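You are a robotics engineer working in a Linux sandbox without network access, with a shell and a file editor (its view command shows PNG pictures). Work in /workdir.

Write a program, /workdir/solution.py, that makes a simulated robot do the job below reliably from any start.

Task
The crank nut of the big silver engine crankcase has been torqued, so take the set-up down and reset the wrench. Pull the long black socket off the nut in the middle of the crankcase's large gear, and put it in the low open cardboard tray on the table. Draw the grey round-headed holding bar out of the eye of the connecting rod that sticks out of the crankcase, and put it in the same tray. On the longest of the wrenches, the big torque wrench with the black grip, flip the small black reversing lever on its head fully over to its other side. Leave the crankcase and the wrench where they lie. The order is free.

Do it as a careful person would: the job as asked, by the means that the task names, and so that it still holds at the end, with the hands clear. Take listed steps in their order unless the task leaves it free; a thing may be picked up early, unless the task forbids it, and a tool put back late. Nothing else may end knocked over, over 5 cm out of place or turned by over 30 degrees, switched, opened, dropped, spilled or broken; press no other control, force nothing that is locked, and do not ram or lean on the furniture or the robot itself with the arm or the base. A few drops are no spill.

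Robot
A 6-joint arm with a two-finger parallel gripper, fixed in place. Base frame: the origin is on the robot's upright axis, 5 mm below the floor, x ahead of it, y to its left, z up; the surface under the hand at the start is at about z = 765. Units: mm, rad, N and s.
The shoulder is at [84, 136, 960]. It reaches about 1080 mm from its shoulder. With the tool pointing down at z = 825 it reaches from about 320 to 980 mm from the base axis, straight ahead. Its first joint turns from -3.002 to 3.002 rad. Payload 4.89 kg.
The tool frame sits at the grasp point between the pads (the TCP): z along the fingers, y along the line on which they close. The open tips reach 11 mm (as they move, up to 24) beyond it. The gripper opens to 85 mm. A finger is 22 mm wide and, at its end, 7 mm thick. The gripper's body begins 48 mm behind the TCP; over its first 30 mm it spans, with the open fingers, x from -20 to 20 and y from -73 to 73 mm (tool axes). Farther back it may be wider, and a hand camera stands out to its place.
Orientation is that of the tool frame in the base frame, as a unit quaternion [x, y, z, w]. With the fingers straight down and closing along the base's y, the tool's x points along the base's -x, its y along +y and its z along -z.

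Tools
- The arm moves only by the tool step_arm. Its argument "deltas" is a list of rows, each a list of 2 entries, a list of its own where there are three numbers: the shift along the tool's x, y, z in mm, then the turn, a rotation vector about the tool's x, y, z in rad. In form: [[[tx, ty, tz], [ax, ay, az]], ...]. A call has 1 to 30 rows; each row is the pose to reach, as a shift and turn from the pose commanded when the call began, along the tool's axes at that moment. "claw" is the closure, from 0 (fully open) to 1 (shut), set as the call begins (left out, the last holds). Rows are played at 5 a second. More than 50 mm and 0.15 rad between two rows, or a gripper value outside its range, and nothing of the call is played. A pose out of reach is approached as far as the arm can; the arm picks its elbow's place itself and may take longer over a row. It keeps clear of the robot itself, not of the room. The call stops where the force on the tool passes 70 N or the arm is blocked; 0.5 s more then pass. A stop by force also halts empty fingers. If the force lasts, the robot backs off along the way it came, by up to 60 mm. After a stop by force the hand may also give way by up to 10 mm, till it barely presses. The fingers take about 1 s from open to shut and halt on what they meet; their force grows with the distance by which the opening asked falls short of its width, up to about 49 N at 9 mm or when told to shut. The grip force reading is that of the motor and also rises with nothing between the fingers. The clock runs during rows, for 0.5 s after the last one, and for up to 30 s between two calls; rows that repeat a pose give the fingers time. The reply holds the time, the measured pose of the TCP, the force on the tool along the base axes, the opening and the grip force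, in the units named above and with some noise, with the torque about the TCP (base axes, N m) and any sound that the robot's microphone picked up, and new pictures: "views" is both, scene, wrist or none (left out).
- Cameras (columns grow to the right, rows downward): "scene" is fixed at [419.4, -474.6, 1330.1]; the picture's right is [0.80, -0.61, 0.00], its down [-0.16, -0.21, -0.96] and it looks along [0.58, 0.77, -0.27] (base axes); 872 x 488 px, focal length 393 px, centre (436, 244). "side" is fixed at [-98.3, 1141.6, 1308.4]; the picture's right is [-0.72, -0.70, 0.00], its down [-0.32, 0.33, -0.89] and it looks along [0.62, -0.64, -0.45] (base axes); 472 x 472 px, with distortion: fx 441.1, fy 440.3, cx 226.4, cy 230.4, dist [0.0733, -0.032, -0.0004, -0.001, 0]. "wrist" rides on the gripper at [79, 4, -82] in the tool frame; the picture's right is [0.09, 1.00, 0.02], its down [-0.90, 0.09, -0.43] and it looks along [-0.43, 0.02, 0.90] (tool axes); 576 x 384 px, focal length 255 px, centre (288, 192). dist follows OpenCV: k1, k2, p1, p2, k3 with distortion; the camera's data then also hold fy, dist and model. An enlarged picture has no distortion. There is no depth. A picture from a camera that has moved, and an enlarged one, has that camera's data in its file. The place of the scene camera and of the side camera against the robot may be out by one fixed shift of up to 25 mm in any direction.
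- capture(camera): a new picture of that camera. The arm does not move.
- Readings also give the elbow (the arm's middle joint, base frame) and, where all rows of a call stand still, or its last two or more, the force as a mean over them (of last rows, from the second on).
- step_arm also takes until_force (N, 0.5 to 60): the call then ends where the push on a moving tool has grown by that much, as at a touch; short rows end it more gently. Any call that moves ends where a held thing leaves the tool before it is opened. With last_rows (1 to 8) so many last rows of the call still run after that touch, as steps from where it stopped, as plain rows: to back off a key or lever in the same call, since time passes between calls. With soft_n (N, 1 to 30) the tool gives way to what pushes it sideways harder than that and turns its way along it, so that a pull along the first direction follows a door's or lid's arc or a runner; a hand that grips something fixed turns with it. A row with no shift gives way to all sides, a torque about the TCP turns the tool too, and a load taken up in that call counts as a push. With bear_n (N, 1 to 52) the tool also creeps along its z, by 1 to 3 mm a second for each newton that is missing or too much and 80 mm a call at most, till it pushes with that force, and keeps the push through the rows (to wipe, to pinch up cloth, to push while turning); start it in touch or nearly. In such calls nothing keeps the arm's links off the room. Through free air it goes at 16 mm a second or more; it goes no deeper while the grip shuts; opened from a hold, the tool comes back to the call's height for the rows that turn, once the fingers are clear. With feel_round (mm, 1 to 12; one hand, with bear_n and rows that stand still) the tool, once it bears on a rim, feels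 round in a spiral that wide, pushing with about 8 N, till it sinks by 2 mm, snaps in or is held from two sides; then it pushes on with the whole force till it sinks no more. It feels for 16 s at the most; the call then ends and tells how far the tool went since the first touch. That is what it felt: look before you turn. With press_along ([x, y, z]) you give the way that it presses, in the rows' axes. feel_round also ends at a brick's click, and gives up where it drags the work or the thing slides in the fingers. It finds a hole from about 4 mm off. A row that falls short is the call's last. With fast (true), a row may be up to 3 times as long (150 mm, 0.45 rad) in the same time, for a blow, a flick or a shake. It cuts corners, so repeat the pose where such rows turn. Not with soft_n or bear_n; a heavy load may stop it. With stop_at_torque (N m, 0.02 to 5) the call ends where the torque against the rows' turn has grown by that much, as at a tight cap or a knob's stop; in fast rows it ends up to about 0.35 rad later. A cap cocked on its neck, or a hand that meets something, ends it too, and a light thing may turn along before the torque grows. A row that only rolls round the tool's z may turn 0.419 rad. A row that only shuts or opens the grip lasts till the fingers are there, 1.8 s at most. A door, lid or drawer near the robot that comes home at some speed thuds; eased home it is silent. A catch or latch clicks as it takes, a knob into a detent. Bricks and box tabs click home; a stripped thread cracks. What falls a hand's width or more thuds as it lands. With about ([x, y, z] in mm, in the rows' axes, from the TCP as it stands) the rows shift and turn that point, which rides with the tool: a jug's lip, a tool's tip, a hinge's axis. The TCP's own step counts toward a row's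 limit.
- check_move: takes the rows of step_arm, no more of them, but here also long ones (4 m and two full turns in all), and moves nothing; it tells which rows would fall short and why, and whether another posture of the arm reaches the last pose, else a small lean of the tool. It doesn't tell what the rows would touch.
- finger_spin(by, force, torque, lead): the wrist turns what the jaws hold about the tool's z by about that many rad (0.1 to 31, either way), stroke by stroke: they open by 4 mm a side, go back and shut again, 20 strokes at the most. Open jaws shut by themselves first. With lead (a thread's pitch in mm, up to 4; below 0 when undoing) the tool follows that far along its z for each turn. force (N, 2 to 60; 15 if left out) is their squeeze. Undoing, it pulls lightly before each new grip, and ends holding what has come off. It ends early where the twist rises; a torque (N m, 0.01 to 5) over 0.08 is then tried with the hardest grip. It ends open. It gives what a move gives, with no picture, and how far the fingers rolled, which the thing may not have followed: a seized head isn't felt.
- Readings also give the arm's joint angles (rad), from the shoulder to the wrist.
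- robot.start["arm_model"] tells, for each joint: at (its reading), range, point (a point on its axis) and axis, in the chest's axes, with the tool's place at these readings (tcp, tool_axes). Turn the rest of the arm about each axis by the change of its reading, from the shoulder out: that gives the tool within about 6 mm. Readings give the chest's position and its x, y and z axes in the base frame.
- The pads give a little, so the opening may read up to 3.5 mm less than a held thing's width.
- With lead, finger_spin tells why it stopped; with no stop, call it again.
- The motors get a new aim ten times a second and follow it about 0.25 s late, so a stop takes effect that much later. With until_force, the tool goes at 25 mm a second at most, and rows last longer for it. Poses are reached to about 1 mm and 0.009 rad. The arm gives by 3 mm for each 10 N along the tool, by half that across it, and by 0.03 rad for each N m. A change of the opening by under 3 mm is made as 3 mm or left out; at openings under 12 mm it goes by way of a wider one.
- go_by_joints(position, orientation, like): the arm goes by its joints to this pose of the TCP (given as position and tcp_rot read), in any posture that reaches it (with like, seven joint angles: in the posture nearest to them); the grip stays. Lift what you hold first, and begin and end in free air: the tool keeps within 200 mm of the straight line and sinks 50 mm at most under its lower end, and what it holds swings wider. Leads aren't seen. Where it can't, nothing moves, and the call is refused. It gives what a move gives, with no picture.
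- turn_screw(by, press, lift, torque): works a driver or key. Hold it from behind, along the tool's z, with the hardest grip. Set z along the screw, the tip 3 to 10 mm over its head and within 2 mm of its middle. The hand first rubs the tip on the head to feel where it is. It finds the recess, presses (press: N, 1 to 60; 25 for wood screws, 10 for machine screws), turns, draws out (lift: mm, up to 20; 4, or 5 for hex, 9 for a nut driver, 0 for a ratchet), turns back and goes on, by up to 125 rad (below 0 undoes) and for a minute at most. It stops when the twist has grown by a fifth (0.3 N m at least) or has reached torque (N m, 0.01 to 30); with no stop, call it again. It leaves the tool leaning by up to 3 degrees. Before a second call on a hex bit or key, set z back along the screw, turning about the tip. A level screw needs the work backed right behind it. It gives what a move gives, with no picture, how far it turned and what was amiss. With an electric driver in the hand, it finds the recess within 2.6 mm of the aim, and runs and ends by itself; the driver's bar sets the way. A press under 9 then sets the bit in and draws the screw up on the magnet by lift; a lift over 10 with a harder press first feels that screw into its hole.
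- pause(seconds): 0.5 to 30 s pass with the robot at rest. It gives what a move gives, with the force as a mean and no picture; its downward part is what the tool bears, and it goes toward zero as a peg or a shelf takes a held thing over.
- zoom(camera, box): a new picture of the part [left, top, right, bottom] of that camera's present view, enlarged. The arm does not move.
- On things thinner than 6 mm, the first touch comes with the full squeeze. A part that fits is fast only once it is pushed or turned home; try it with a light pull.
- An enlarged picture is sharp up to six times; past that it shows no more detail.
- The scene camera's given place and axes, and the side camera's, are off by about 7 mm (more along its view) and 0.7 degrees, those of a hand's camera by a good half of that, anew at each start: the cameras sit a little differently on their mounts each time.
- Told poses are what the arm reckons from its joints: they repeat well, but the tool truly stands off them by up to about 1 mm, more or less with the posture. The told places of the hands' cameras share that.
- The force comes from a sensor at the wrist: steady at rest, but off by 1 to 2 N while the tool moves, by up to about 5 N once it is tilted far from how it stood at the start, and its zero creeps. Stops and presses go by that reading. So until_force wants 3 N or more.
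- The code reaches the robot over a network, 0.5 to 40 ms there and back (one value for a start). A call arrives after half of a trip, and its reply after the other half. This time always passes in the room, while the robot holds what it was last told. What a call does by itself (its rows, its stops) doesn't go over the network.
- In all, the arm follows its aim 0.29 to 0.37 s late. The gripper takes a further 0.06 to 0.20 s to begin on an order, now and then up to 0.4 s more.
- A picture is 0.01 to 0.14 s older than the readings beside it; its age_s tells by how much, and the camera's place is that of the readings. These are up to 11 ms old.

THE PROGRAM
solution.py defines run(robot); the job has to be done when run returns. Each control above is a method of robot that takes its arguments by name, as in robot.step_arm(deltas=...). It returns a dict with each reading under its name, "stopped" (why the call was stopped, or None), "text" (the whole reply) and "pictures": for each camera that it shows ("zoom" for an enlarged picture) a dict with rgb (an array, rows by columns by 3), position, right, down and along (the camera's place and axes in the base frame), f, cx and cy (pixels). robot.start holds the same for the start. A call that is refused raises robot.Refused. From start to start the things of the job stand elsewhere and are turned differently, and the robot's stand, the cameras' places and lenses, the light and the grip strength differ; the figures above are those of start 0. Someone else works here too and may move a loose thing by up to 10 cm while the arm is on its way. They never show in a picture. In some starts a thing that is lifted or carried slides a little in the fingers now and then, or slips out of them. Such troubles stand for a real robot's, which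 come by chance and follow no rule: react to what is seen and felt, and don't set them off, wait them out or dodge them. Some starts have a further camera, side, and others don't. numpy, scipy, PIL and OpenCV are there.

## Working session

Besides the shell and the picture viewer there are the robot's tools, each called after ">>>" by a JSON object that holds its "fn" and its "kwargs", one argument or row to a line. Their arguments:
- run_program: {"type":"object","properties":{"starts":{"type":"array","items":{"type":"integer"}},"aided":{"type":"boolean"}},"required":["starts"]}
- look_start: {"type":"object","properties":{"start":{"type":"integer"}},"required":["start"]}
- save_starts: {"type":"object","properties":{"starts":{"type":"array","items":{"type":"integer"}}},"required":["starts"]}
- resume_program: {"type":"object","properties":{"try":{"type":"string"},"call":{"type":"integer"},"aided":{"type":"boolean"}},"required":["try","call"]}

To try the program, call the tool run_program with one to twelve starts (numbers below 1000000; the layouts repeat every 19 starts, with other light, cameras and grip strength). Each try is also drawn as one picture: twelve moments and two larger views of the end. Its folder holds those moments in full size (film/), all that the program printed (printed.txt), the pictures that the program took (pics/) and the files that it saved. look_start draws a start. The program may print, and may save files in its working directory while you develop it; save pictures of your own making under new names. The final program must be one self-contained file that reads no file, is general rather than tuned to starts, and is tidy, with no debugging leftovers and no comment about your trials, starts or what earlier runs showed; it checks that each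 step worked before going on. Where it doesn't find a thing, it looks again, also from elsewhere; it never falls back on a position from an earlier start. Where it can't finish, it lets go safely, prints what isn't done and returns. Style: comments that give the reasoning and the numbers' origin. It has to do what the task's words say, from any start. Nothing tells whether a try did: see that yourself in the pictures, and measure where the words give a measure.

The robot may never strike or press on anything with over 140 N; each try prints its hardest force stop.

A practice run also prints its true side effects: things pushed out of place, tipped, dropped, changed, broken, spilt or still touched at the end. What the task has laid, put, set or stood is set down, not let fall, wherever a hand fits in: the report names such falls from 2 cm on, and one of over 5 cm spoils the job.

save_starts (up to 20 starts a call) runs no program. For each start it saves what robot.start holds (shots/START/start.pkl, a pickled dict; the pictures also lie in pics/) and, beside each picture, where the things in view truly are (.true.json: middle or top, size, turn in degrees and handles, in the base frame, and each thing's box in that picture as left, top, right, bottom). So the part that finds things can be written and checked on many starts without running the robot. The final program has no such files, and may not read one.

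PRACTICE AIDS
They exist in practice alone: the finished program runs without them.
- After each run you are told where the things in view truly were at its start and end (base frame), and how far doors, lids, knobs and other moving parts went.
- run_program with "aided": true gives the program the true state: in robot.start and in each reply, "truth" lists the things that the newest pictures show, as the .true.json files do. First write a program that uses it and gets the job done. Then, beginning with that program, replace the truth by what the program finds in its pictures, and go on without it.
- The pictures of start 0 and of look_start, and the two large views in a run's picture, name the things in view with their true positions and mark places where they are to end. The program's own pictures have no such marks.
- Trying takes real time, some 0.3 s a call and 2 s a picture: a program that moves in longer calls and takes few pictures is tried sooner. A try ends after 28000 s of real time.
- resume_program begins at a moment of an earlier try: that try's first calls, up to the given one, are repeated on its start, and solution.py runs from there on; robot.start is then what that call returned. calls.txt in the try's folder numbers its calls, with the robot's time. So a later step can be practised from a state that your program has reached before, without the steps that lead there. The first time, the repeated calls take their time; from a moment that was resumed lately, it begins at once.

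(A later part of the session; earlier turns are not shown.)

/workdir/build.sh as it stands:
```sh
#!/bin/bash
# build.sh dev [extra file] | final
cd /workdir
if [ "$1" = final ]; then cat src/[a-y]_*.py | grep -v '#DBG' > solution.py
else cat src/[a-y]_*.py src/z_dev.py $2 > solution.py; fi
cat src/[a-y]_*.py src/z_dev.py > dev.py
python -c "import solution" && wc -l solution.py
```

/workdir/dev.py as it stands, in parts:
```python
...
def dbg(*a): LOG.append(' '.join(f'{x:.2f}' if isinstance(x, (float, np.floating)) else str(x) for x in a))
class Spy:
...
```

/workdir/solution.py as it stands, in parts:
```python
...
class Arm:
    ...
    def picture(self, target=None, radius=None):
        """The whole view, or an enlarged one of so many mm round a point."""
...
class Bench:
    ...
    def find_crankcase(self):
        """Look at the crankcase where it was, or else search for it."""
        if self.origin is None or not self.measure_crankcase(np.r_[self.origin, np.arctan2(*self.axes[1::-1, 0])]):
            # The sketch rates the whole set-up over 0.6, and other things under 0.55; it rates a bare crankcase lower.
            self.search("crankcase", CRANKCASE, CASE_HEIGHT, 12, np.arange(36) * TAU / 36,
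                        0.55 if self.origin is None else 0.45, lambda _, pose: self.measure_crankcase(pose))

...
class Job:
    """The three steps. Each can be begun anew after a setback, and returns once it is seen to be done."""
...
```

>>> {"fn": "run_program", "kwargs": {
  "starts": [30013,30014,30015,30016,30017,30018,30019,123457,246810,481516,702311,918273]
}}

```text
start 30013: the program ran to its end; ended at 185 s after 90 calls; force stops 0; side effects: none; picture: runs/030_start30013/film.png
truly, at the start (base frame, mm): deep socket middle [612.0, 604.0, 954.0], turned -67.0 degrees; card tray top [49.0, 680.0, 758.0], turned -96.0 degrees; crank holding bar middle [679.0, 525.0, 892.0], turned -70.0 degrees; large torque wrench reversing lever middle [457.0, 735.0, 780.0], turned to -0.0 degrees (shut 0.0, open 50.0); lube cap middle [173.0, 435.0, 844.0], turned 179.0 degrees; assembly lube bottle middle [173.0, 435.0, 799.0], turned 179.0 degrees
truly, at the end (base frame, mm): deep socket middle [94.0, 702.0, 797.0], turned 3.0 degrees; card tray top [49.0, 680.0, 758.0], turned -96.0 degrees; crank holding bar middle [2.0, 677.0, 772.0], turned -7.0 degrees; large torque wrench reversing lever middle [464.0, 737.0, 780.0], turned to 50.0 degrees (shut 0.0, open 50.0); large torque wrench square drive middle [453.0, 766.0, 785.0], turned to 0.0 degrees (shut 0.0, open 360.0); crank nut middle [628.0, 608.0, 924.0], turned -67.0 degrees; small idler gear middle [663.0, 667.0, 930.0], turned to -0.0 degrees (shut 0.0, open 360.0); small torque wrench setting grip middle [344.0, 727.0, 770.0], turned to 0.0 degrees (shut 0.0, open 270.0); large starter gear middle [634.0, 610.0, 910.0], turned to 0.0 degrees (shut 0.0, open 360.0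); engine crankcase middle [596.0, 756.0, 847.0], turned -67.0 degrees; bubble wrap middle [446.0, 830.0, 757.0]; small torque wrench middle [401.0, 867.0, 771.0], turned -112.0 degrees; large torque wrench middle [491.0, 620.0, 768.0], turned -75.0 degrees; taper punch middle [365.0, 855.0, 760.0], turned 157.0 degrees; can lid middle [284.0, 1023.0, 936.0], turned 26.0 degrees; crankshaft middle [654.0, 616.0, 869.0], turned to -0.2 degrees (shut 0.0, open 360.0)
truly, parts that move: large torque wrench reversing lever turns from 0 (shut) to 50 (open) degrees: -0 at the start, -0 to 50 on the way, 50 at the end; large starter gear turns from 0 (shut) to 360 (open) degrees: 0 at the start, 0 to 0 on the way, 0 at the end; small idler gear turns from 0 (shut) to 360 (open) degrees: -0 at the start, -0 to -0 on the way, -0 at the end; crankshaft turns from 0 (shut) to 360 (open) degrees: -0.2 at the start, -0.2 to -0.2 on the way, -0.2 at the end; connecting rod turns from 0 (shut) to 360 (open) degrees: -12.3 at the start, -12.3 to -12.3 on the way, -12.3 at the end; cam chain turns from -100 (shut) to 100 (open) degrees: -1.5 at the start, -1.5 to -1.5 on the way, -1.5 at the end; cam chain turns from -100 (shut) to 100 (open) degrees: 1.4 at the start, 1.4 to 1.4 on the way, 1.4 at the end; chain tensioner guide turns from 0 (shut) to 12 (open) degrees: -0 at the start, -0 to -0 on the way, -0 at the end
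Done: socket and bar are in the tray, and the lever is over.

start 30014: the program ran to its end; ended at 190 s after 96 calls; force stops 0; side effects: none; picture: runs/030_start30014/film.png
truly, at the start (base frame, mm): deep socket middle [586.0, 650.0, 963.0], turned -69.0 degrees; card tray top [116.0, 578.0, 767.0], turned 38.0 degrees; crank holding bar middle [650.0, 568.0, 901.0], turned -73.0 degrees; large torque wrench reversing lever middle [437.0, 788.0, 789.0], turned to -0.0 degrees (shut 0.0, open 50.0)
truly, at the end (base frame, mm): deep socket middle [132.0, 627.0, 805.0], turned 50.0 degrees; card tray top [116.0, 578.0, 766.0], turned 38.0 degrees; crank holding bar middle [82.0, 546.0, 781.0], turned 38.0 degrees; large torque wrench reversing lever middle [443.0, 789.0, 789.0], turned to 50.0 degrees (shut 0.0, open 50.0); large torque wrench square drive middle [433.0, 819.0, 794.0], turned to -0.0 degrees (shut 0.0, open 360.0); crank nut middle [601.0, 653.0, 933.0], turned -73.0 degrees; small idler gear middle [640.0, 710.0, 939.0], turned to -0.0 degrees (shut 0.0, open 360.0); small torque wrench setting grip middle [323.0, 784.0, 779.0], turned to 0.0 degrees (shut 0.0, open 270.0); large starter gear middle [608.0, 655.0, 919.0], turned to 0.0 degrees (shut 0.0, open 360.0); engine crankcase middle [577.0, 802.0, 856.0], turned -69.0 degrees; bubble wrap middle [430.0, 883.0, 766.0]; small torque wrench middle [386.0, 922.0, 780.0], turned -115.0 degrees; can lid middle [275.0, 1082.0, 945.0], turned 23.0 degrees; small torque wrench reversing lever middle [414.0, 956.0, 782.0], turned to 0.0 degrees (shut 0.0, open 50.0); taper punch middle [349.0, 911.0, 769.0], turned 155.0 degrees; large torque wrench middle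 [469.0, 672.0, 777.0], turned -76.0 degrees
truly, parts that move: large torque wrench reversing lever turns from 0 (shut) to 50 (open) degrees: -0 at the start, -0 to 50 on the way, 50 at the end; large starter gear turns from 0 (shut) to 360 (open) degrees: 0 at the start, 0 to 0 on the way, 0 at the end; small idler gear turns from 0 (shut) to 360 (open) degrees: -0 at the start, -0 to -0 on the way, -0 at the end; crankshaft turns from 0 (shut) to 360 (open) degrees: -0.2 at the start, -4.1 to -0.2 on the way, -4.1 at the end; connecting rod turns from 0 (shut) to 360 (open) degrees: -12.3 at the start, -12.3 to -8.4 on the way, -8.4 at the end; cam chain turns from -100 (shut) to 100 (open) degrees: -1.5 at the start, -1.5 to -1.5 on the way, -1.5 at the end; cam chain turns from -100 (shut) to 100 (open) degrees: 1.4 at the start, 1.4 to 1.4 on the way, 1.4 at the end; chain tensioner guide turns from 0 (shut) to 12 (open) degrees: -0 at the start, -0 to -0 on the way, -0 at the end
Done: socket and bar are in the tray, and the lever is over.

start 30015: the program ran to its end; ended at 194 s after 96 calls; force stops 0; side effects: none; picture: runs/030_start30015/film.png
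truly, at the start (base frame, mm): deep socket middle [842.0, 97.0, 961.0], turned -114.0 degrees; card tray top [521.0, 725.0, 764.0], turned -65.0 degrees; crank holding bar middle [830.0, -6.0, 899.0], turned -117.0 degrees; large torque wrench setting grip middle [639.0, -7.0, 779.0], turned to 0.0 degrees (shut 0.0, open 270.0); large starter gear middle [861.0, 85.0, 916.0], turned to 0.0 degrees (shut 0.0, open 360.0); connecting rod middle [844.0, 24.0, 877.0], turned to -12.3 degrees (shut 0.0, open 360.0); cam chain middle [797.0, -1.0, 808.0], turned to -3.1 degrees (shut -100.0, open 100.0); cam chain middle [818.0, -5.0, 818.0], turned to -5.5 degrees (shut -100.0, open 100.0); crankshaft middle [879.0, 74.0, 876.0], turned to -0.2 degrees (shut 0.0, open 360.0); cam chain middle [842.0, -10.0, 830.0], turned to 1.4 degrees (shut -100.0, open 100.0); chain tensioner guide middle [886.0, -65.0, 874.0], turned to -0.0 degrees (shut 0.0, open 12.0); small idler gear middle [923.0, 102.0, 937.0], turned to -0.0 degrees (shut 0.0, open 360.0); cam chain middle [868.0, -15.0, 842.0], turned to -1.5 degrees (shut -100.0, open 100.0)
truly, at the end (base frame, mm): deep socket middle [559.0, 698.0, 803.0], turned -41.0 degrees; card tray top [521.0, 725.0, 764.0], turned -65.0 degrees; crank holding bar middle [506.0, 759.0, 779.0], turned -64.0 degrees; large torque wrench reversing lever middle [838.0, 296.0, 787.0], turned to 50.0 degrees (shut 0.0, open 50.0); large torque wrench square drive middle [851.0, 324.0, 791.0], turned to -0.0 degrees (shut 0.0, open 360.0); small idler gear middle [923.0, 102.0, 937.0], turned to -0.0 degrees (shut 0.0, open 360.0); crank nut middle [856.0, 88.0, 930.0], turned -114.0 degrees; small torque wrench setting grip middle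 [749.0, 377.0, 777.0], turned to 0.0 degrees (shut 0.0, open 270.0); engine crankcase middle [942.0, 212.0, 853.0], turned -114.0 degrees; bubble wrap middle [895.0, 372.0, 764.0]; small torque wrench middle [891.0, 430.0, 777.0], turned -159.0 degrees; can lid middle [925.0, 622.0, 943.0], turned -21.0 degrees; large starter gear middle [861.0, 85.0, 916.0], turned to 0.0 degrees (shut 0.0, open 360.0); taper punch middle [857.0, 449.0, 767.0], turned 110.0 degrees; extension bar middle [965.0, 421.0, 778.0], turned -159.0 degrees; large torque wrench middle [774.0, 195.0, 775.0], turned -121.0 degrees
truly, parts that move: large torque wrench setting grip turns from 0 (shut) to 270 (open) degrees: 0 at the start, 0 to 0 on the way, 0 at the end; large starter gear turns from 0 (shut) to 360 (open) degrees: 0 at the start, 0 to 0 on the way, 0 at the end; connecting rod turns from 0 (shut) to 360 (open) degrees: -12.3 at the start, -12.3 to -12 on the way, -12.3 at the end; cam chain turns from -100 (shut) to 100 (open) degrees: -3.1 at the start, -3.1 to -3.1 on the way, -3.1 at the end; cam chain turns from -100 (shut) to 100 (open) degrees: -5.5 at the start, -5.6 to -5.5 on the way, -5.6 at the end; crankshaft turns from 0 (shut) to 360 (open) degrees: -0.2 at the start, -0.2 to -0.2 on the way, -0.2 at the end; cam chain turns from -100 (shut) to 100 (open) degrees: 1.4 at the start, 1.4 to 1.4 on the way, 1.4 at the end; chain tensioner guide turns from 0 (shut) to 12 (open) degrees: -0 at the start, -0 to -0 on the way, -0 at the end
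Done: socket and bar are in the tray, and the lever is over.

start 30016: the program ran to its end; ended at 196 s after 98 calls; force stops 0; side effects: none; picture: runs/030_start30016/film.png
truly, at the start (base frame, mm): deep socket middle [861.0, 67.0, 966.0], turned -106.0 degrees; card tray top [557.0, 657.0, 769.0], turned -120.0 degrees; crank holding bar middle [862.0, -36.0, 904.0], turned -110.0 degrees; large torque wrench reversing lever middle [826.0, 267.0, 792.0], turned to -0.0 degrees (shut 0.0, open 50.0); paint can middle [471.0, 310.0, 844.0], turned 149.0 degrees
truly, at the end (base frame, mm): deep socket middle [607.0, 658.0, 808.0], turned 1.0 degrees; card tray top [557.0, 657.0, 769.0], turned -120.0 degrees; crank holding bar middle [514.0, 679.0, 784.0], turned -29.0 degrees; large torque wrench reversing lever middle [833.0, 265.0, 792.0], turned to 50.0 degrees (shut 0.0, open 50.0); large torque wrench square drive middle [842.0, 295.0, 797.0], turned to -0.0 degrees (shut 0.0, open 360.0); small idler gear middle [941.0, 83.0, 942.0], turned to -0.0 degrees (shut 0.0, open 360.0); crank nut middle [876.0, 61.0, 936.0], turned -107.0 degrees; large starter gear middle [882.0, 58.0, 922.0], turned to 0.0 degrees (shut 0.0, open 360.0); engine crankcase middle [946.0, 194.0, 859.0], turned -106.0 degrees; small torque wrench setting grip middle [734.0, 334.0, 782.0], turned to 0.0 degrees (shut 0.0, open 270.0); bubble wrap middle [878.0, 347.0, 769.0]; small torque wrench middle [867.0, 405.0, 783.0], turned -152.0 degrees; can lid middle [876.0, 599.0, 948.0], turned -14.0 degrees; taper punch middle [831.0, 418.0, 773.0], turned 118.0 degrees; large torque wrench middle [784.0, 155.0, 780.0], turned -113.0 degrees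; extension bar middle [942.0, 404.0, 783.0], turned -152.0 degrees
truly, parts that move: large torque wrench reversing lever turns from 0 (shut) to 50 (open) degrees: -0 at the start, -0 to 50 on the way, 50 at the end; large starter gear turns from 0 (shut) to 360 (open) degrees: 0 at the start, 0 to 0 on the way, 0 at the end; small idler gear turns from 0 (shut) to 360 (open) degrees: -0 at the start, -0 to -0 on the way, -0 at the end; crankshaft turns from 0 (shut) to 360 (open) degrees: -0.2 at the start, -0.2 to -0.2 on the way, -0.2 at the end; connecting rod turns from 0 (shut) to 360 (open) degrees: -12.3 at the start, -12.3 to -12.1 on the way, -12.3 at the end; cam chain turns from -100 (shut) to 100 (open) degrees: -1.5 at the start, -1.5 to -1.5 on the way, -1.5 at the end; cam chain turns from -100 (shut) to 100 (open) degrees: 1.4 at the start, 1.4 to 1.4 on the way, 1.4 at the end; chain tensioner guide turns from 0 (shut) to 12 (open) degrees: -0 at the start, -0 to -0 on the way, -0 at the end
Done: socket and bar are in the tray, and the lever is over.

start 30017: the program ran to its end; ended at 199 s after 102 calls; force stops 0; side effects: none; picture: runs/030_start30017/film.png
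truly, at the start (base frame, mm): deep socket middle [770.0, 273.0, 959.0], turned -106.0 degrees; card tray top [396.0, 764.0, 763.0], turned -173.0 degrees; crank holding bar middle [772.0, 170.0, 897.0], turned -110.0 degrees; large torque wrench reversing lever middle [733.0, 473.0, 785.0], turned to -0.0 degrees (shut 0.0, open 50.0); measuring jug middle [403.0, 426.0, 831.0], turned 143.0 degrees; large torque wrench setting grip middle [584.0, 143.0, 777.0], turned to 0.0 degrees (shut 0.0, open 270.0)
truly, at the end (base frame, mm): deep socket middle [437.0, 795.0, 802.0], turned 16.0 degrees; card tray top [396.0, 764.0, 763.0], turned -173.0 degrees; crank holding bar middle [352.0, 754.0, 777.0], turned 8.0 degrees; large torque wrench reversing lever middle [740.0, 470.0, 785.0], turned to 50.0 degrees (shut 0.0, open 50.0); large torque wrench square drive middle [748.0, 500.0, 790.0], turned to -0.0 degrees (shut 0.0, open 360.0); small idler gear middle [849.0, 290.0, 935.0], turned to -0.0 degrees (shut 0.0, open 360.0); crank nut middle [785.0, 267.0, 929.0], turned -106.0 degrees; large starter gear middle [791.0, 264.0, 915.0], turned to 0.0 degrees (shut 0.0, open 360.0); engine crankcase middle [854.0, 401.0, 852.0], turned -106.0 degrees; small torque wrench setting grip middle [640.0, 538.0, 776.0], turned to 0.0 degrees (shut 0.0, open 270.0); bubble wrap middle [784.0, 553.0, 762.0]; small torque wrench middle [773.0, 611.0, 776.0], turned -151.0 degrees; small torque wrench reversing lever middle [815.0, 621.0, 778.0], turned to 0.0 degrees (shut 0.0, open 50.0); can lid middle [780.0, 806.0, 941.0], turned -13.0 degrees; taper punch middle [736.0, 624.0, 765.0], turned 118.0 degrees; large torque wrench middle [693.0, 360.0, 773.0], turned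 -112.0 degrees
truly, parts that move: large torque wrench reversing lever turns from 0 (shut) to 50 (open) degrees: -0 at the start, -0 to 50 on the way, 50 at the end; large torque wrench setting grip turns from 0 (shut) to 270 (open) degrees: 0 at the start, 0 to 0 on the way, 0 at the end; large starter gear turns from 0 (shut) to 360 (open) degrees: 0 at the start, 0 to 0 on the way, 0 at the end; small idler gear turns from 0 (shut) to 360 (open) degrees: -0 at the start, -0 to -0 on the way, -0 at the end; crankshaft turns from 0 (shut) to 360 (open) degrees: -0.2 at the start, -0.2 to -0.2 on the way, -0.2 at the end; cam chain turns from -100 (shut) to 100 (open) degrees: 1.4 at the start, 1.4 to 1.4 on the way, 1.4 at the end; chain tensioner guide turns from 0 (shut) to 12 (open) degrees: -0 at the start, -0 to -0 on the way, -0 at the end; cam chain turns from -100 (shut) to 100 (open) degrees: -5.5 at the start, -5.6 to -5.5 on the way, -5.6 at the end
Done: socket and bar are in the tray, and the lever is over.

start 30018: the program ran to its end; ended at 190 s after 90 calls; force stops 0; side effects: none; picture: runs/030_start30018/film.png
truly, at the start (base frame, mm): deep socket middle [809.0, 109.0, 954.0], turned -113.0 degrees; card tray top [475.0, 551.0, 758.0], turned -62.0 degrees; crank holding bar middle [799.0, 6.0, 892.0], turned -116.0 degrees; large torque wrench reversing lever middle [795.0, 311.0, 780.0], turned to -0.0 degrees (shut 0.0, open 50.0); hand guard bracket middle [395.0, 316.0, 804.0], turned -46.0 degrees
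truly, at the end (base frame, mm): deep socket middle [518.0, 526.0, 797.0], turned -52.0 degrees; card tray top [475.0, 551.0, 758.0], turned -62.0 degrees; crank holding bar middle [455.0, 580.0, 773.0], turned -61.0 degrees; large torque wrench reversing lever middle [802.0, 308.0, 780.0], turned to 50.0 degrees (shut 0.0, open 50.0); large torque wrench square drive middle [814.0, 337.0, 785.0], turned to -0.0 degrees (shut 0.0, open 360.0); small idler gear middle [890.0, 116.0, 931.0], turned to -0.0 degrees (shut 0.0, open 360.0); crank nut middle [823.0, 101.0, 924.0], turned -112.0 degrees; small torque wrench setting grip middle [710.0, 387.0, 771.0], turned to 0.0 degrees (shut 0.0, open 270.0); engine crankcase middle [907.0, 226.0, 847.0], turned -112.0 degrees; large starter gear middle [829.0, 97.0, 910.0], turned to 0.0 degrees (shut 0.0, open 360.0); bubble wrap middle [856.0, 385.0, 757.0]; small torque wrench middle [851.0, 444.0, 771.0], turned -158.0 degrees; can lid middle [880.0, 636.0, 936.0], turned -20.0 degrees; taper punch middle [816.0, 461.0, 761.0], turned 112.0 degrees; large torque wrench middle [741.0, 204.0, 768.0], turned -119.0 degrees; extension bar middle [925.0, 436.0, 771.0], turned -158.0 degrees
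truly, parts that move: large torque wrench reversing lever turns from 0 (shut) to 50 (open) degrees: -0 at the start, -0 to 50 on the way, 50 at the end; large starter gear turns from 0 (shut) to 360 (open) degrees: 0 at the start, 0 to 0 on the way, 0 at the end; small idler gear turns from 0 (shut) to 360 (open) degrees: -0 at the start, -0 to -0 on the way, -0 at the end; crankshaft turns from 0 (shut) to 360 (open) degrees: -0.2 at the start, -0.2 to -0.2 on the way, -0.2 at the end; connecting rod turns from 0 (shut) to 360 (open) degrees: -12.3 at the start, -12.3 to -12.1 on the way, -12.3 at the end; cam chain turns from -100 (shut) to 100 (open) degrees: -1.5 at the start, -1.5 to -1.5 on the way, -1.5 at the end; cam chain turns from -100 (shut) to 100 (open) degrees: 1.4 at the start, 1.4 to 1.4 on the way, 1.4 at the end; chain tensioner guide turns from 0 (shut) to 12 (open) degrees: -0 at the start, -0 to -0 on the way, -0 at the end
Done: socket and bar are in the tray, and the lever is over.

start 30019: the program ran to its end; ended at 190 s after 93 calls; force stops 0; side effects: none; picture: runs/030_start30019/film.png
truly, at the start (base frame, mm): deep socket middle [758.0, 240.0, 952.0], turned -105.0 degrees; card tray top [368.0, 790.0, 755.0], turned -173.0 degrees; crank holding bar middle [762.0, 137.0, 890.0], turned -108.0 degrees; lube cap middle [526.0, 173.0, 843.0], turned 59.0 degrees; assembly lube bottle middle [526.0, 173.0, 798.0], turned 59.0 degrees
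truly, at the end (base frame, mm): deep socket middle [408.0, 819.0, 794.0], turned 15.0 degrees; card tray top [368.0, 790.0, 755.0], turned -173.0 degrees; crank holding bar middle [331.0, 773.0, 770.0], turned 6.0 degrees; large torque wrench reversing lever middle [724.0, 436.0, 778.0], turned to 50.0 degrees (shut 0.0, open 50.0); large torque wrench square drive middle [732.0, 467.0, 783.0], turned to -0.0 degrees (shut 0.0, open 360.0); crank nut middle [773.0, 234.0, 922.0], turned -105.0 degrees; small idler gear middle [837.0, 258.0, 928.0], turned to -0.0 degrees (shut 0.0, open 360.0); small torque wrench setting grip middle [623.0, 503.0, 768.0], turned to 0.0 degrees (shut 0.0, open 270.0); large starter gear middle [780.0, 231.0, 908.0], turned to 0.0 degrees (shut 0.0, open 360.0); engine crankcase middle [840.0, 369.0, 845.0], turned -105.0 degrees; bubble wrap middle [768.0, 520.0, 755.0]; can lid middle [758.0, 772.0, 934.0], turned -12.0 degrees; small torque wrench middle [755.0, 578.0, 769.0], turned -150.0 degrees; taper punch middle [719.0, 590.0, 758.0], turned 119.0 degrees; large torque wrench middle [678.0, 326.0, 766.0], turned -111.0 degrees; extension bar middle [829.0, 579.0, 769.0], turned -150.0 degrees
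truly, parts that move: large starter gear turns from 0 (shut) to 360 (open) degrees: 0 at the start, 0 to 0 on the way, 0 at the end; small idler gear turns from 0 (shut) to 360 (open) degrees: -0 at the start, -0 to -0 on the way, -0 at the end; crankshaft turns from 0 (shut) to 360 (open) degrees: -0.2 at the start, -0.2 to -0.2 on the way, -0.2 at the end; connecting rod turns from 0 (shut) to 360 (open) degrees: -12.3 at the start, -12.3 to -12.3 on the way, -12.3 at the end; cam chain turns from -100 (shut) to 100 (open) degrees: -1.5 at the start, -1.5 to -1.5 on the way, -1.5 at the end; cam chain turns from -100 (shut) to 100 (open) degrees: 1.4 at the start, 1.4 to 1.4 on the way, 1.4 at the end; chain tensioner guide turns from 0 (shut) to 12 (open) degrees: -0 at the start, -0 to -0 on the way, -0 at the end; cam chain turns from -100 (shut) to 100 (open) degrees: -5.5 at the start, -5.6 to -5.5 on the way, -5.6 at the end
Done: socket and bar are in the tray, and the lever is over.

start 123457: the program ran to its end; ended at 191 s after 92 calls; force stops 0; side effects: none; picture: runs/030_start123457/film.png
truly, at the start (base frame, mm): deep socket middle [842.0, 96.0, 961.0], turned -114.0 degrees; card tray top [521.0, 724.0, 764.0], turned -65.0 degrees; crank holding bar middle [830.0, -6.0, 899.0], turned -117.0 degrees
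truly, at the end (base frame, mm): deep socket middle [564.0, 700.0, 803.0], turned -56.0 degrees; card tray top [521.0, 724.0, 764.0], turned -65.0 degrees; crank holding bar middle [503.0, 758.0, 779.0], turned -64.0 degrees; large torque wrench reversing lever middle [839.0, 296.0, 787.0], turned to 50.0 degrees (shut 0.0, open 50.0); large torque wrench square drive middle [852.0, 324.0, 791.0], turned to -0.0 degrees (shut 0.0, open 360.0); crank nut middle [856.0, 88.0, 930.0], turned -114.0 degrees; small idler gear middle [923.0, 102.0, 937.0], turned to -0.0 degrees (shut 0.0, open 360.0); large starter gear middle [862.0, 85.0, 916.0], turned to 0.0 degrees (shut 0.0, open 360.0); small torque wrench setting grip middle [749.0, 377.0, 777.0], turned to 0.0 degrees (shut 0.0, open 270.0); engine crankcase middle [942.0, 211.0, 853.0], turned -114.0 degrees; bubble wrap middle [895.0, 372.0, 764.0]; large torque wrench middle [776.0, 194.0, 775.0], turned -120.0 degrees; small torque wrench middle [891.0, 430.0, 777.0], turned -159.0 degrees; taper punch middle [857.0, 449.0, 767.0], turned 110.0 degrees; small torque wrench reversing lever middle [935.0, 435.0, 780.0], turned to 0.0 degrees (shut 0.0, open 50.0); can lid middle [925.0, 622.0, 943.0], turned -21.0 degrees
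truly, parts that move: large starter gear turns from 0 (shut) to 360 (open) degrees: 0 at the start, 0 to 0 on the way, 0 at the end; small idler gear turns from 0 (shut) to 360 (open) degrees: -0 at the start, -0 to -0 on the way, -0 at the end; crankshaft turns from 0 (shut) to 360 (open) degrees: -0.2 at the start, -0.2 to -0.2 on the way, -0.2 at the end; connecting rod turns from 0 (shut) to 360 (open) degrees: -12.3 at the start, -12.3 to -12.3 on the way, -12.3 at the end; cam chain turns from -100 (shut) to 100 (open) degrees: -1.5 at the start, -1.5 to -1.5 on the way, -1.5 at the end; cam chain turns from -100 (shut) to 100 (open) degrees: 1.4 at the start, 1.4 to 1.4 on the way, 1.4 at the end; chain tensioner guide turns from 0 (shut) to 12 (open) degrees: -0 at the start, -0 to -0 on the way, -0 at the end; cam chain turns from -100 (shut) to 100 (open) degrees: -5.5 at the start, -5.6 to -5.5 on the way, -5.6 at the end
Done: socket and bar are in the tray, and the lever is over.

start 246810: the program ran to its end; ended at 186 s after 90 calls; force stops 0; side effects: none; picture: runs/030_start246810/film.png
truly, at the start (base frame, mm): deep socket middle [805.0, 269.0, 965.0], turned -105.0 degrees; card tray top [453.0, 805.0, 769.0], turned 134.0 degrees; crank holding bar middle [808.0, 165.0, 903.0], turned -109.0 degrees; measuring jug middle [420.0, 438.0, 837.0], turned -67.0 degrees
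truly, at the end (base frame, mm): deep socket middle [499.0, 794.0, 808.0], turned -38.0 degrees; card tray top [453.0, 805.0, 769.0], turned 134.0 degrees; crank holding bar middle [421.0, 835.0, 783.0], turned -46.0 degrees; large torque wrench reversing lever middle [771.0, 465.0, 791.0], turned to 50.0 degrees (shut 0.0, open 50.0); large torque wrench square drive middle [781.0, 495.0, 796.0], turned to -0.0 degrees (shut 0.0, open 360.0); crank nut middle [820.0, 262.0, 935.0], turned -105.0 degrees; small idler gear middle [884.0, 286.0, 942.0], turned to -0.0 degrees (shut 0.0, open 360.0); small torque wrench setting grip middle [672.0, 532.0, 782.0], turned to 0.0 degrees (shut 0.0, open 270.0); large starter gear middle [826.0, 260.0, 921.0], turned to 0.0 degrees (shut 0.0, open 360.0); engine crankcase middle [887.0, 397.0, 858.0], turned -105.0 degrees; bubble wrap middle [817.0, 549.0, 768.0]; small torque wrench middle [804.0, 606.0, 782.0], turned -151.0 degrees; large torque wrench middle [723.0, 356.0, 779.0], turned -113.0 degrees; taper punch middle [768.0, 619.0, 772.0], turned 119.0 degrees; can lid middle [810.0, 801.0, 947.0], turned -13.0 degrees; extension bar middle [879.0, 607.0, 782.0], turned -151.0 degrees
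truly, parts that move: large starter gear turns from 0 (shut) to 360 (open) degrees: 0 at the start, 0 to 0 on the way, 0 at the end; small idler gear turns from 0 (shut) to 360 (open) degrees: -0 at the start, -0 to -0 on the way, -0 at the end; crankshaft turns from 0 (shut) to 360 (open) degrees: -0.2 at the start, -0.2 to -0.2 on the way, -0.2 at the end; connecting rod turns from 0 (shut) to 360 (open) degrees: -12.3 at the start, -12.3 to -12.3 on the way, -12.3 at the end; cam chain turns from -100 (shut) to 100 (open) degrees: -1.5 at the start, -1.5 to -1.5 on the way, -1.5 at the end; cam chain turns from -100 (shut) to 100 (open) degrees: 1.4 at the start, 1.4 to 1.4 on the way, 1.4 at the end; chain tensioner guide turns from 0 (shut) to 12 (open) degrees: -0 at the start, -0 to -0 on the way, -0 at the end; cam chain turns from -100 (shut) to 100 (open) degrees: -5.5 at the start, -5.6 to -5.5 on the way, -5.6 at the end
Done: socket and bar are in the tray, and the lever is over.

start 481516: the program ran to its end; ended at 184 s after 93 calls; force stops 0; side effects: none; picture: runs/030_start481516/film.png
truly, at the start (base frame, mm): deep socket middle [758.0, 240.0, 952.0], turned -105.0 degrees; card tray top [368.0, 790.0, 755.0], turned -173.0 degrees; crank holding bar middle [762.0, 137.0, 890.0], turned -108.0 degrees; lube cap middle [526.0, 173.0, 843.0], turned 59.0 degrees; large starter gear middle [780.0, 231.0, 908.0], turned to 0.0 degrees (shut 0.0, open 360.0); assembly lube bottle middle [526.0, 173.0, 798.0], turned 59.0 degrees; connecting rod middle [772.0, 169.0, 868.0], turned to -12.3 degrees (shut 0.0, open 360.0); large torque wrench setting grip middle [574.0, 106.0, 770.0], turned to 0.0 degrees (shut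 0.0, open 270.0); small idler gear middle [837.0, 258.0, 928.0], turned to -0.0 degrees (shut 0.0, open 360.0); crankshaft middle [798.0, 224.0, 867.0], turned to -0.2 degrees (shut 0.0, open 360.0); cam chain middle [730.0, 137.0, 800.0], turned to -3.1 degrees (shut -100.0, open 100.0); cam chain middle [751.0, 136.0, 810.0], turned to -5.5 degrees (shut -100.0, open 100.0); cam chain middle [775.0, 135.0, 821.0], turned to 1.4 degrees (shut -100.0, open 100.0); cam chain middle [801.0, 134.0, 834.0], turned to -1.5 degrees (shut -100.0, open 100.0); chain tensioner guide middle [827.0, 88.0, 866.0], turned to -0.0 degrees (shut 0.0, open 12.0); bottle cap middle [894.0, 38.0, 940.0], turned -31.0 degrees
truly, at the end (base frame, mm): deep socket middle [409.0, 822.0, 794.0], turned 39.0 degrees; card tray top [368.0, 790.0, 755.0], turned -173.0 degrees; crank holding bar middle [328.0, 786.0, 770.0], turned 6.0 degrees; large torque wrench reversing lever middle [725.0, 436.0, 778.0], turned to 50.0 degrees (shut 0.0, open 50.0); large torque wrench square drive middle [734.0, 466.0, 783.0], turned to -0.0 degrees (shut 0.0, open 360.0); crank nut middle [773.0, 234.0, 922.0], turned -87.0 degrees; small idler gear middle [837.0, 258.0, 928.0], turned to -0.0 degrees (shut 0.0, open 360.0); small torque wrench setting grip middle [623.0, 503.0, 768.0], turned to 0.0 degrees (shut 0.0, open 270.0); large starter gear middle [780.0, 231.0, 908.0], turned to 0.0 degrees (shut 0.0, open 360.0); engine crankcase middle [840.0, 369.0, 845.0], turned -105.0 degrees; bubble wrap middle [768.0, 520.0, 755.0]; small torque wrench middle [755.0, 578.0, 769.0], turned -150.0 degrees; can lid middle [758.0, 772.0, 934.0], turned -12.0 degrees; taper punch middle [719.0, 590.0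, 758.0], turned 119.0 degrees; large torque wrench middle [677.0, 326.0, 766.0], turned -112.0 degrees; extension bar middle [829.0, 579.0, 769.0], turned -150.0 degrees
truly, parts that move: large starter gear turns from 0 (shut) to 360 (open) degrees: 0 at the start, 0 to 0 on the way, 0 at the end; connecting rod turns from 0 (shut) to 360 (open) degrees: -12.3 at the start, -12.3 to -12.3 on the way, -12.3 at the end; large torque wrench setting grip turns from 0 (shut) to 270 (open) degrees: 0 at the start, 0 to 0 on the way, 0 at the end; small idler gear turns from 0 (shut) to 360 (open) degrees: -0 at the start, -0 to -0 on the way, -0 at the end; crankshaft turns from 0 (shut) to 360 (open) degrees: -0.2 at the start, -0.2 to -0.2 on the way, -0.2 at the end; cam chain turns from -100 (shut) to 100 (open) degrees: -3.1 at the start, -3.1 to -3.1 on the way, -3.1 at the end; cam chain turns from -100 (shut) to 100 (open) degrees: -5.5 at the start, -5.6 to -5.5 on the way, -5.6 at the end; cam chain turns from -100 (shut) to 100 (open) degrees: 1.4 at the start, 1.4 to 1.4 on the way, 1.4 at the end
Done: socket and bar are in the tray, and the lever is over.

start 702311: the program ran to its end; ended at 189 s after 92 calls; force stops 0; side effects: none; picture: runs/030_start702311/film.png
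truly, at the start (base frame, mm): deep socket middle [842.0, 97.0, 961.0], turned -114.0 degrees; card tray top [521.0, 725.0, 764.0], turned -65.0 degrees; crank holding bar middle [830.0, -6.0, 899.0], turned -117.0 degrees; large torque wrench setting grip middle [639.0, -7.0, 779.0], turned to 0.0 degrees (shut 0.0, open 270.0); large starter gear middle [861.0, 85.0, 916.0], turned to 0.0 degrees (shut 0.0, open 360.0); connecting rod middle [844.0, 24.0, 877.0], turned to -12.3 degrees (shut 0.0, open 360.0); cam chain middle [797.0, -1.0, 808.0], turned to -3.1 degrees (shut -100.0, open 100.0); crankshaft middle [879.0, 74.0, 876.0], turned to -0.2 degrees (shut 0.0, open 360.0); cam chain middle [818.0, -5.0, 818.0], turned to -5.5 degrees (shut -100.0, open 100.0); small idler gear middle [923.0, 102.0, 937.0], turned to -0.0 degrees (shut 0.0, open 360.0); cam chain middle [842.0, -10.0, 830.0], turned to 1.4 degrees (shut -100.0, open 100.0)
truly, at the end (base frame, mm): deep socket middle [563.0, 699.0, 803.0], turned -56.0 degrees; card tray top [521.0, 725.0, 764.0], turned -65.0 degrees; crank holding bar middle [501.0, 757.0, 779.0], turned -65.0 degrees; large torque wrench reversing lever middle [838.0, 296.0, 787.0], turned to 50.0 degrees (shut 0.0, open 50.0); large torque wrench square drive middle [852.0, 324.0, 791.0], turned to -0.0 degrees (shut 0.0, open 360.0); crank nut middle [856.0, 88.0, 930.0], turned -114.0 degrees; small torque wrench setting grip middle [749.0, 377.0, 777.0], turned to 0.0 degrees (shut 0.0, open 270.0); small idler gear middle [923.0, 102.0, 937.0], turned to -0.0 degrees (shut 0.0, open 360.0); large starter gear middle [861.0, 85.0, 916.0], turned to 0.0 degrees (shut 0.0, open 360.0); engine crankcase middle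 [942.0, 212.0, 853.0], turned -114.0 degrees; bubble wrap middle [895.0, 372.0, 764.0]; small torque wrench middle [891.0, 430.0, 777.0], turned -159.0 degrees; large torque wrench middle [771.0, 197.0, 775.0], turned -123.0 degrees; taper punch middle [857.0, 449.0, 767.0], turned 110.0 degrees; can lid middle [925.0, 622.0, 943.0], turned -21.0 degrees; crankshaft middle [879.0, 74.0, 876.0], turned to -0.2 degrees (shut 0.0, open 360.0)
truly, parts that move: large torque wrench setting grip turns from 0 (shut) to 270 (open) degrees: 0 at the start, 0 to 0 on the way, 0 at the end; large starter gear turns from 0 (shut) to 360 (open) degrees: 0 at the start, 0 to 0 on the way, 0 at the end; connecting rod turns from 0 (shut) to 360 (open) degrees: -12.3 at the start, -12.3 to -12.3 on the way, -12.3 at the end; cam chain turns from -100 (shut) to 100 (open) degrees: -3.1 at the start, -3.1 to -3.1 on the way, -3.1 at the end; crankshaft turns from 0 (shut) to 360 (open) degrees: -0.2 at the start, -0.2 to -0.2 on the way, -0.2 at the end; cam chain turns from -100 (shut) to 100 (open) degrees: -5.5 at the start, -5.6 to -5.5 on the way, -5.6 at the end; small idler gear turns from 0 (shut) to 360 (open) degrees: -0 at the start, -0 to -0 on the way, -0 at the end; cam chain turns from -100 (shut) to 100 (open) degrees: 1.4 at the start, 1.4 to 1.4 on the way, 1.4 at the end
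Done: socket and bar are in the tray, and the lever is over.

start 918273: the program ran to its end; ended at 189 s after 96 calls; force stops 0; side effects: none; picture: runs/030_start918273/film.png
truly, at the start (base frame, mm): deep socket middle [812.0, 211.0, 956.0], turned -107.0 degrees; card tray top [438.0, 514.0, 760.0], turned -37.0 degrees; crank holding bar middle [812.0, 108.0, 894.0], turned -111.0 degrees; large torque wrench reversing lever middle [780.0, 412.0, 782.0], turned to -0.0 degrees (shut 0.0, open 50.0); low cardboard tray middle [438.0, 514.0, 781.0], turned -37.0 degrees
truly, at the end (base frame, mm): deep socket middle [486.0, 510.0, 799.0], turned -24.0 degrees; card tray top [438.0, 514.0, 760.0], turned -37.0 degrees; crank holding bar middle [398.0, 540.0, 774.0], turned -37.0 degrees; large torque wrench reversing lever middle [786.0, 410.0, 782.0], turned to 50.0 degrees (shut 0.0, open 50.0); large torque wrench square drive middle [796.0, 439.0, 787.0], turned to -0.0 degrees (shut 0.0, open 360.0); small idler gear middle [892.0, 226.0, 932.0], turned to -0.0 degrees (shut 0.0, open 360.0); crank nut middle [827.0, 205.0, 926.0], turned -107.0 degrees; large starter gear middle [833.0, 202.0, 912.0], turned to 0.0 degrees (shut 0.0, open 360.0); engine crankcase middle [899.0, 337.0, 849.0], turned -107.0 degrees; small torque wrench setting grip middle [688.0, 479.0, 772.0], turned to 0.0 degrees (shut 0.0, open 270.0); bubble wrap middle [832.0, 491.0, 759.0]; small torque wrench middle [822.0, 549.0, 773.0], turned -153.0 degrees; large torque wrench middle [734.0, 301.0, 770.0], turned -114.0 degrees; taper punch middle [786.0, 563.0, 763.0], turned 117.0 degrees; can lid middle [833.0, 743.0, 938.0], turned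 -14.0 degrees; extension bar middle [896.0, 548.0, 773.0], turned -153.0 degrees
truly, parts that move: large torque wrench reversing lever turns from 0 (shut) to 50 (open) degrees: -0 at the start, -0 to 50 on the way, 50 at the end; large starter gear turns from 0 (shut) to 360 (open) degrees: 0 at the start, 0 to 0 on the way, 0 at the end; small idler gear turns from 0 (shut) to 360 (open) degrees: -0 at the start, -0 to -0 on the way, -0 at the end; crankshaft turns from 0 (shut) to 360 (open) degrees: -0.2 at the start, -0.2 to -0.2 on the way, -0.2 at the end; connecting rod turns from 0 (shut) to 360 (open) degrees: -12.3 at the start, -12.3 to -12.3 on the way, -12.3 at the end; cam chain turns from -100 (shut) to 100 (open) degrees: -1.5 at the start, -1.5 to -1.5 on the way, -1.5 at the end; cam chain turns from -100 (shut) to 100 (open) degrees: 1.4 at the start, 1.4 to 1.4 on the way, 1.4 at the end; chain tensioner guide turns from 0 (shut) to 12 (open) degrees: -0 at the start, -0 to -0 on the way, -0 at the end
Done: socket and bar are in the tray, and the lever is over.
```

```bash
cd /workdir && cp solution.py parts/final_v1.py && cat > nut.py <<'E'
# practice: log the turn of nut and socket after every call; stop after the socket is stowed
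_truth = Spy.truth
def truth(s, r):
    _truth(s, r)
    now = {t['name']: (t.get('yaw'), t.get('tilt'), t.get('centre')) for t in r.get('truth') or [] if t['name'] in ('crank nut', 'deep socket')}
    if now != s.__dict__.get('last'): dbg('   NUT', now); s.__dict__['last'] = now
Spy.truth = truth
_take = Job.take
def take(self, grasp):
    _take(self, grasp)
    self.arm.picture()
Job.take = take
Job.flip_lever = lambda self: self.bench.find_crankcase()
E
./build.sh dev nut.py
```

```text
1244 solution.py
```

>>> {"fn": "run_program", "kwargs": {
  "starts": [481516,30014],
  "aided": true
}}

```text
start 481516: the program ran to its end; ended at 160 s after 87 calls; force stops 0; side effects: none; picture: runs/031_start481516/film.png
truly, at the start (base frame, mm): deep socket middle [758.0, 240.0, 952.0], turned -105.0 degrees; card tray top [368.0, 790.0, 755.0], turned -173.0 degrees; crank holding bar middle [762.0, 137.0, 890.0], turned -108.0 degrees; lube cap middle [526.0, 173.0, 843.0], turned 59.0 degrees; large starter gear middle [780.0, 231.0, 908.0], turned to 0.0 degrees (shut 0.0, open 360.0); assembly lube bottle middle [526.0, 173.0, 798.0], turned 59.0 degrees; connecting rod middle [772.0, 169.0, 868.0], turned to -12.3 degrees (shut 0.0, open 360.0); large torque wrench setting grip middle [574.0, 106.0, 770.0], turned to 0.0 degrees (shut 0.0, open 270.0); small idler gear middle [837.0, 258.0, 928.0], turned to -0.0 degrees (shut 0.0, open 360.0); crankshaft middle [798.0, 224.0, 867.0], turned to -0.2 degrees (shut 0.0, open 360.0); cam chain middle [730.0, 137.0, 800.0], turned to -3.1 degrees (shut -100.0, open 100.0); cam chain middle [751.0, 136.0, 810.0], turned to -5.5 degrees (shut -100.0, open 100.0); cam chain middle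 [775.0, 135.0, 821.0], turned to 1.4 degrees (shut -100.0, open 100.0); cam chain middle [801.0, 134.0, 834.0], turned to -1.5 degrees (shut -100.0, open 100.0); chain tensioner guide middle [827.0, 88.0, 866.0], turned to -0.0 degrees (shut 0.0, open 12.0); bottle cap middle [894.0, 38.0, 940.0], turned -31.0 degrees
truly, at the end (base frame, mm): deep socket middle [409.0, 818.0, 794.0], turned 33.0 degrees; card tray top [368.0, 790.0, 755.0], turned -173.0 degrees; crank holding bar middle [327.0, 799.0, 770.0], turned 7.0 degrees; large torque wrench reversing lever middle [718.0, 439.0, 778.0], turned to -0.0 degrees (shut 0.0, open 50.0); crank nut middle [773.0, 234.0, 922.0], turned -105.0 degrees; large starter gear middle [780.0, 231.0, 908.0], turned to 0.0 degrees (shut 0.0, open 360.0); connecting rod middle [772.0, 169.0, 868.0], turned to -12.3 degrees (shut 0.0, open 360.0); small idler gear middle [837.0, 258.0, 928.0], turned to -0.0 degrees (shut 0.0, open 360.0); chain tensioner guide middle [827.0, 88.0, 866.0], turned to -0.0 degrees (shut 0.0, open 12.0); crankshaft middle [798.0, 224.0, 867.0], turned to -0.2 degrees (shut 0.0, open 360.0); bottle cap middle [894.0, 38.0, 940.0], turned -31.0 degrees; cam chain middle [801.0, 134.0, 834.0], turned to -1.5 degrees (shut -100.0, open 100.0); cam chain middle [775.0, 135.0, 821.0], turned to 1.4 degrees (shut -100.0, open 100.0); cam chain middle [751.0, 136.0, 810.0], turned to -5.6 degrees (shut -100.0, open 100.0); cam chain middle [730.0, 137.0, 800.0], turned to -3.1 degrees (shut -100.0, open 100.0); lube cap middle [526.0, 173.0, 843.0], turned 59.0 degrees
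truly, parts that move: large starter gear turns from 0 (shut) to 360 (open) degrees: 0 at the start, 0 to 0 on the way, 0 at the end; connecting rod turns from 0 (shut) to 360 (open) degrees: -12.3 at the start, -12.3 to -12.1 on the way, -12.3 at the end; large torque wrench setting grip turns from 0 (shut) to 270 (open) degrees: 0 at the start, 0 to 0 on the way, 0 at the end; small idler gear turns from 0 (shut) to 360 (open) degrees: -0 at the start, -0 to -0 on the way, -0 at the end; crankshaft turns from 0 (shut) to 360 (open) degrees: -0.2 at the start, -0.2 to -0.2 on the way, -0.2 at the end; cam chain turns from -100 (shut) to 100 (open) degrees: -3.1 at the start, -3.1 to -3.1 on the way, -3.1 at the end; cam chain turns from -100 (shut) to 100 (open) degrees: -5.5 at the start, -5.6 to -5.5 on the way, -5.6 at the end; cam chain turns from -100 (shut) to 100 (open) degrees: 1.4 at the start, 1.4 to 1.4 on the way, 1.4 at the end
Done: socket and bar are in the tray, and the lever is over.

start 30014: the program ran to its end; ended at 164 s after 93 calls; force stops 0; side effects: none; picture: runs/031_start30014/film.png
truly, at the start (base frame, mm): deep socket middle [586.0, 650.0, 963.0], turned -69.0 degrees; card tray top [116.0, 578.0, 767.0], turned 38.0 degrees; crank holding bar middle [650.0, 568.0, 901.0], turned -73.0 degrees; large torque wrench reversing lever middle [437.0, 788.0, 789.0], turned to -0.0 degrees (shut 0.0, open 50.0)
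truly, at the end (base frame, mm): deep socket middle [135.0, 626.0, 805.0], turned 69.0 degrees; card tray top [116.0, 578.0, 766.0], turned 38.0 degrees; crank holding bar middle [80.0, 550.0, 781.0], turned 39.0 degrees; large torque wrench reversing lever middle [437.0, 788.0, 789.0], turned to -0.0 degrees (shut 0.0, open 50.0); crank nut middle [602.0, 654.0, 933.0], turned -69.0 degrees; large starter gear middle [609.0, 655.0, 919.0], turned to 0.0 degrees (shut 0.0, open 360.0); connecting rod middle [639.0, 600.0, 879.0], turned to -12.3 degrees (shut 0.0, open 360.0); chain tensioner guide middle [731.0, 566.0, 877.0], turned to -0.0 degrees (shut 0.0, open 12.0); lid middle [398.0, 413.0, 978.0], turned 157.0 degrees; small idler gear middle [640.0, 711.0, 939.0], turned to -0.0 degrees (shut 0.0, open 360.0); crankshaft middle [628.0, 660.0, 878.0], turned to -0.2 degrees (shut 0.0, open 360.0); cam chain middle [683.0, 589.0, 844.0], turned to -1.5 degrees (shut -100.0, open 100.0); cam chain middle [661.0, 574.0, 832.0], turned to 1.4 degrees (shut -100.0, open 100.0); cam chain middle [641.0, 561.0, 821.0], turned to -5.6 degrees (shut -100.0, open 100.0); bottle cap middle [832.0, 571.0, 951.0], turned 2.0 degrees; cam chain middle [623.0, 550.0, 811.0], turned to -3.1 degrees (shut -100.0, open 100.0)
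truly, parts that move: large torque wrench reversing lever turns from 0 (shut) to 50 (open) degrees: -0 at the start, -0 to -0 on the way, -0 at the end; large starter gear turns from 0 (shut) to 360 (open) degrees: 0 at the start, 0 to 0 on the way, 0 at the end; small idler gear turns from 0 (shut) to 360 (open) degrees: -0 at the start, -0 to -0 on the way, -0 at the end; crankshaft turns from 0 (shut) to 360 (open) degrees: -0.2 at the start, -0.2 to -0.2 on the way, -0.2 at the end; connecting rod turns from 0 (shut) to 360 (open) degrees: -12.3 at the start, -12.3 to -12.1 on the way, -12.3 at the end; cam chain turns from -100 (shut) to 100 (open) degrees: -1.5 at the start, -1.5 to -1.5 on the way, -1.5 at the end; cam chain turns from -100 (shut) to 100 (open) degrees: 1.4 at the start, 1.4 to 1.4 on the way, 1.4 at the end; chain tensioner guide turns from 0 (shut) to 12 (open) degrees: -0 at the start, -0 to -0 on the way, -0 at the end
Done: socket and bar are in the tray, and the lever is over.
```

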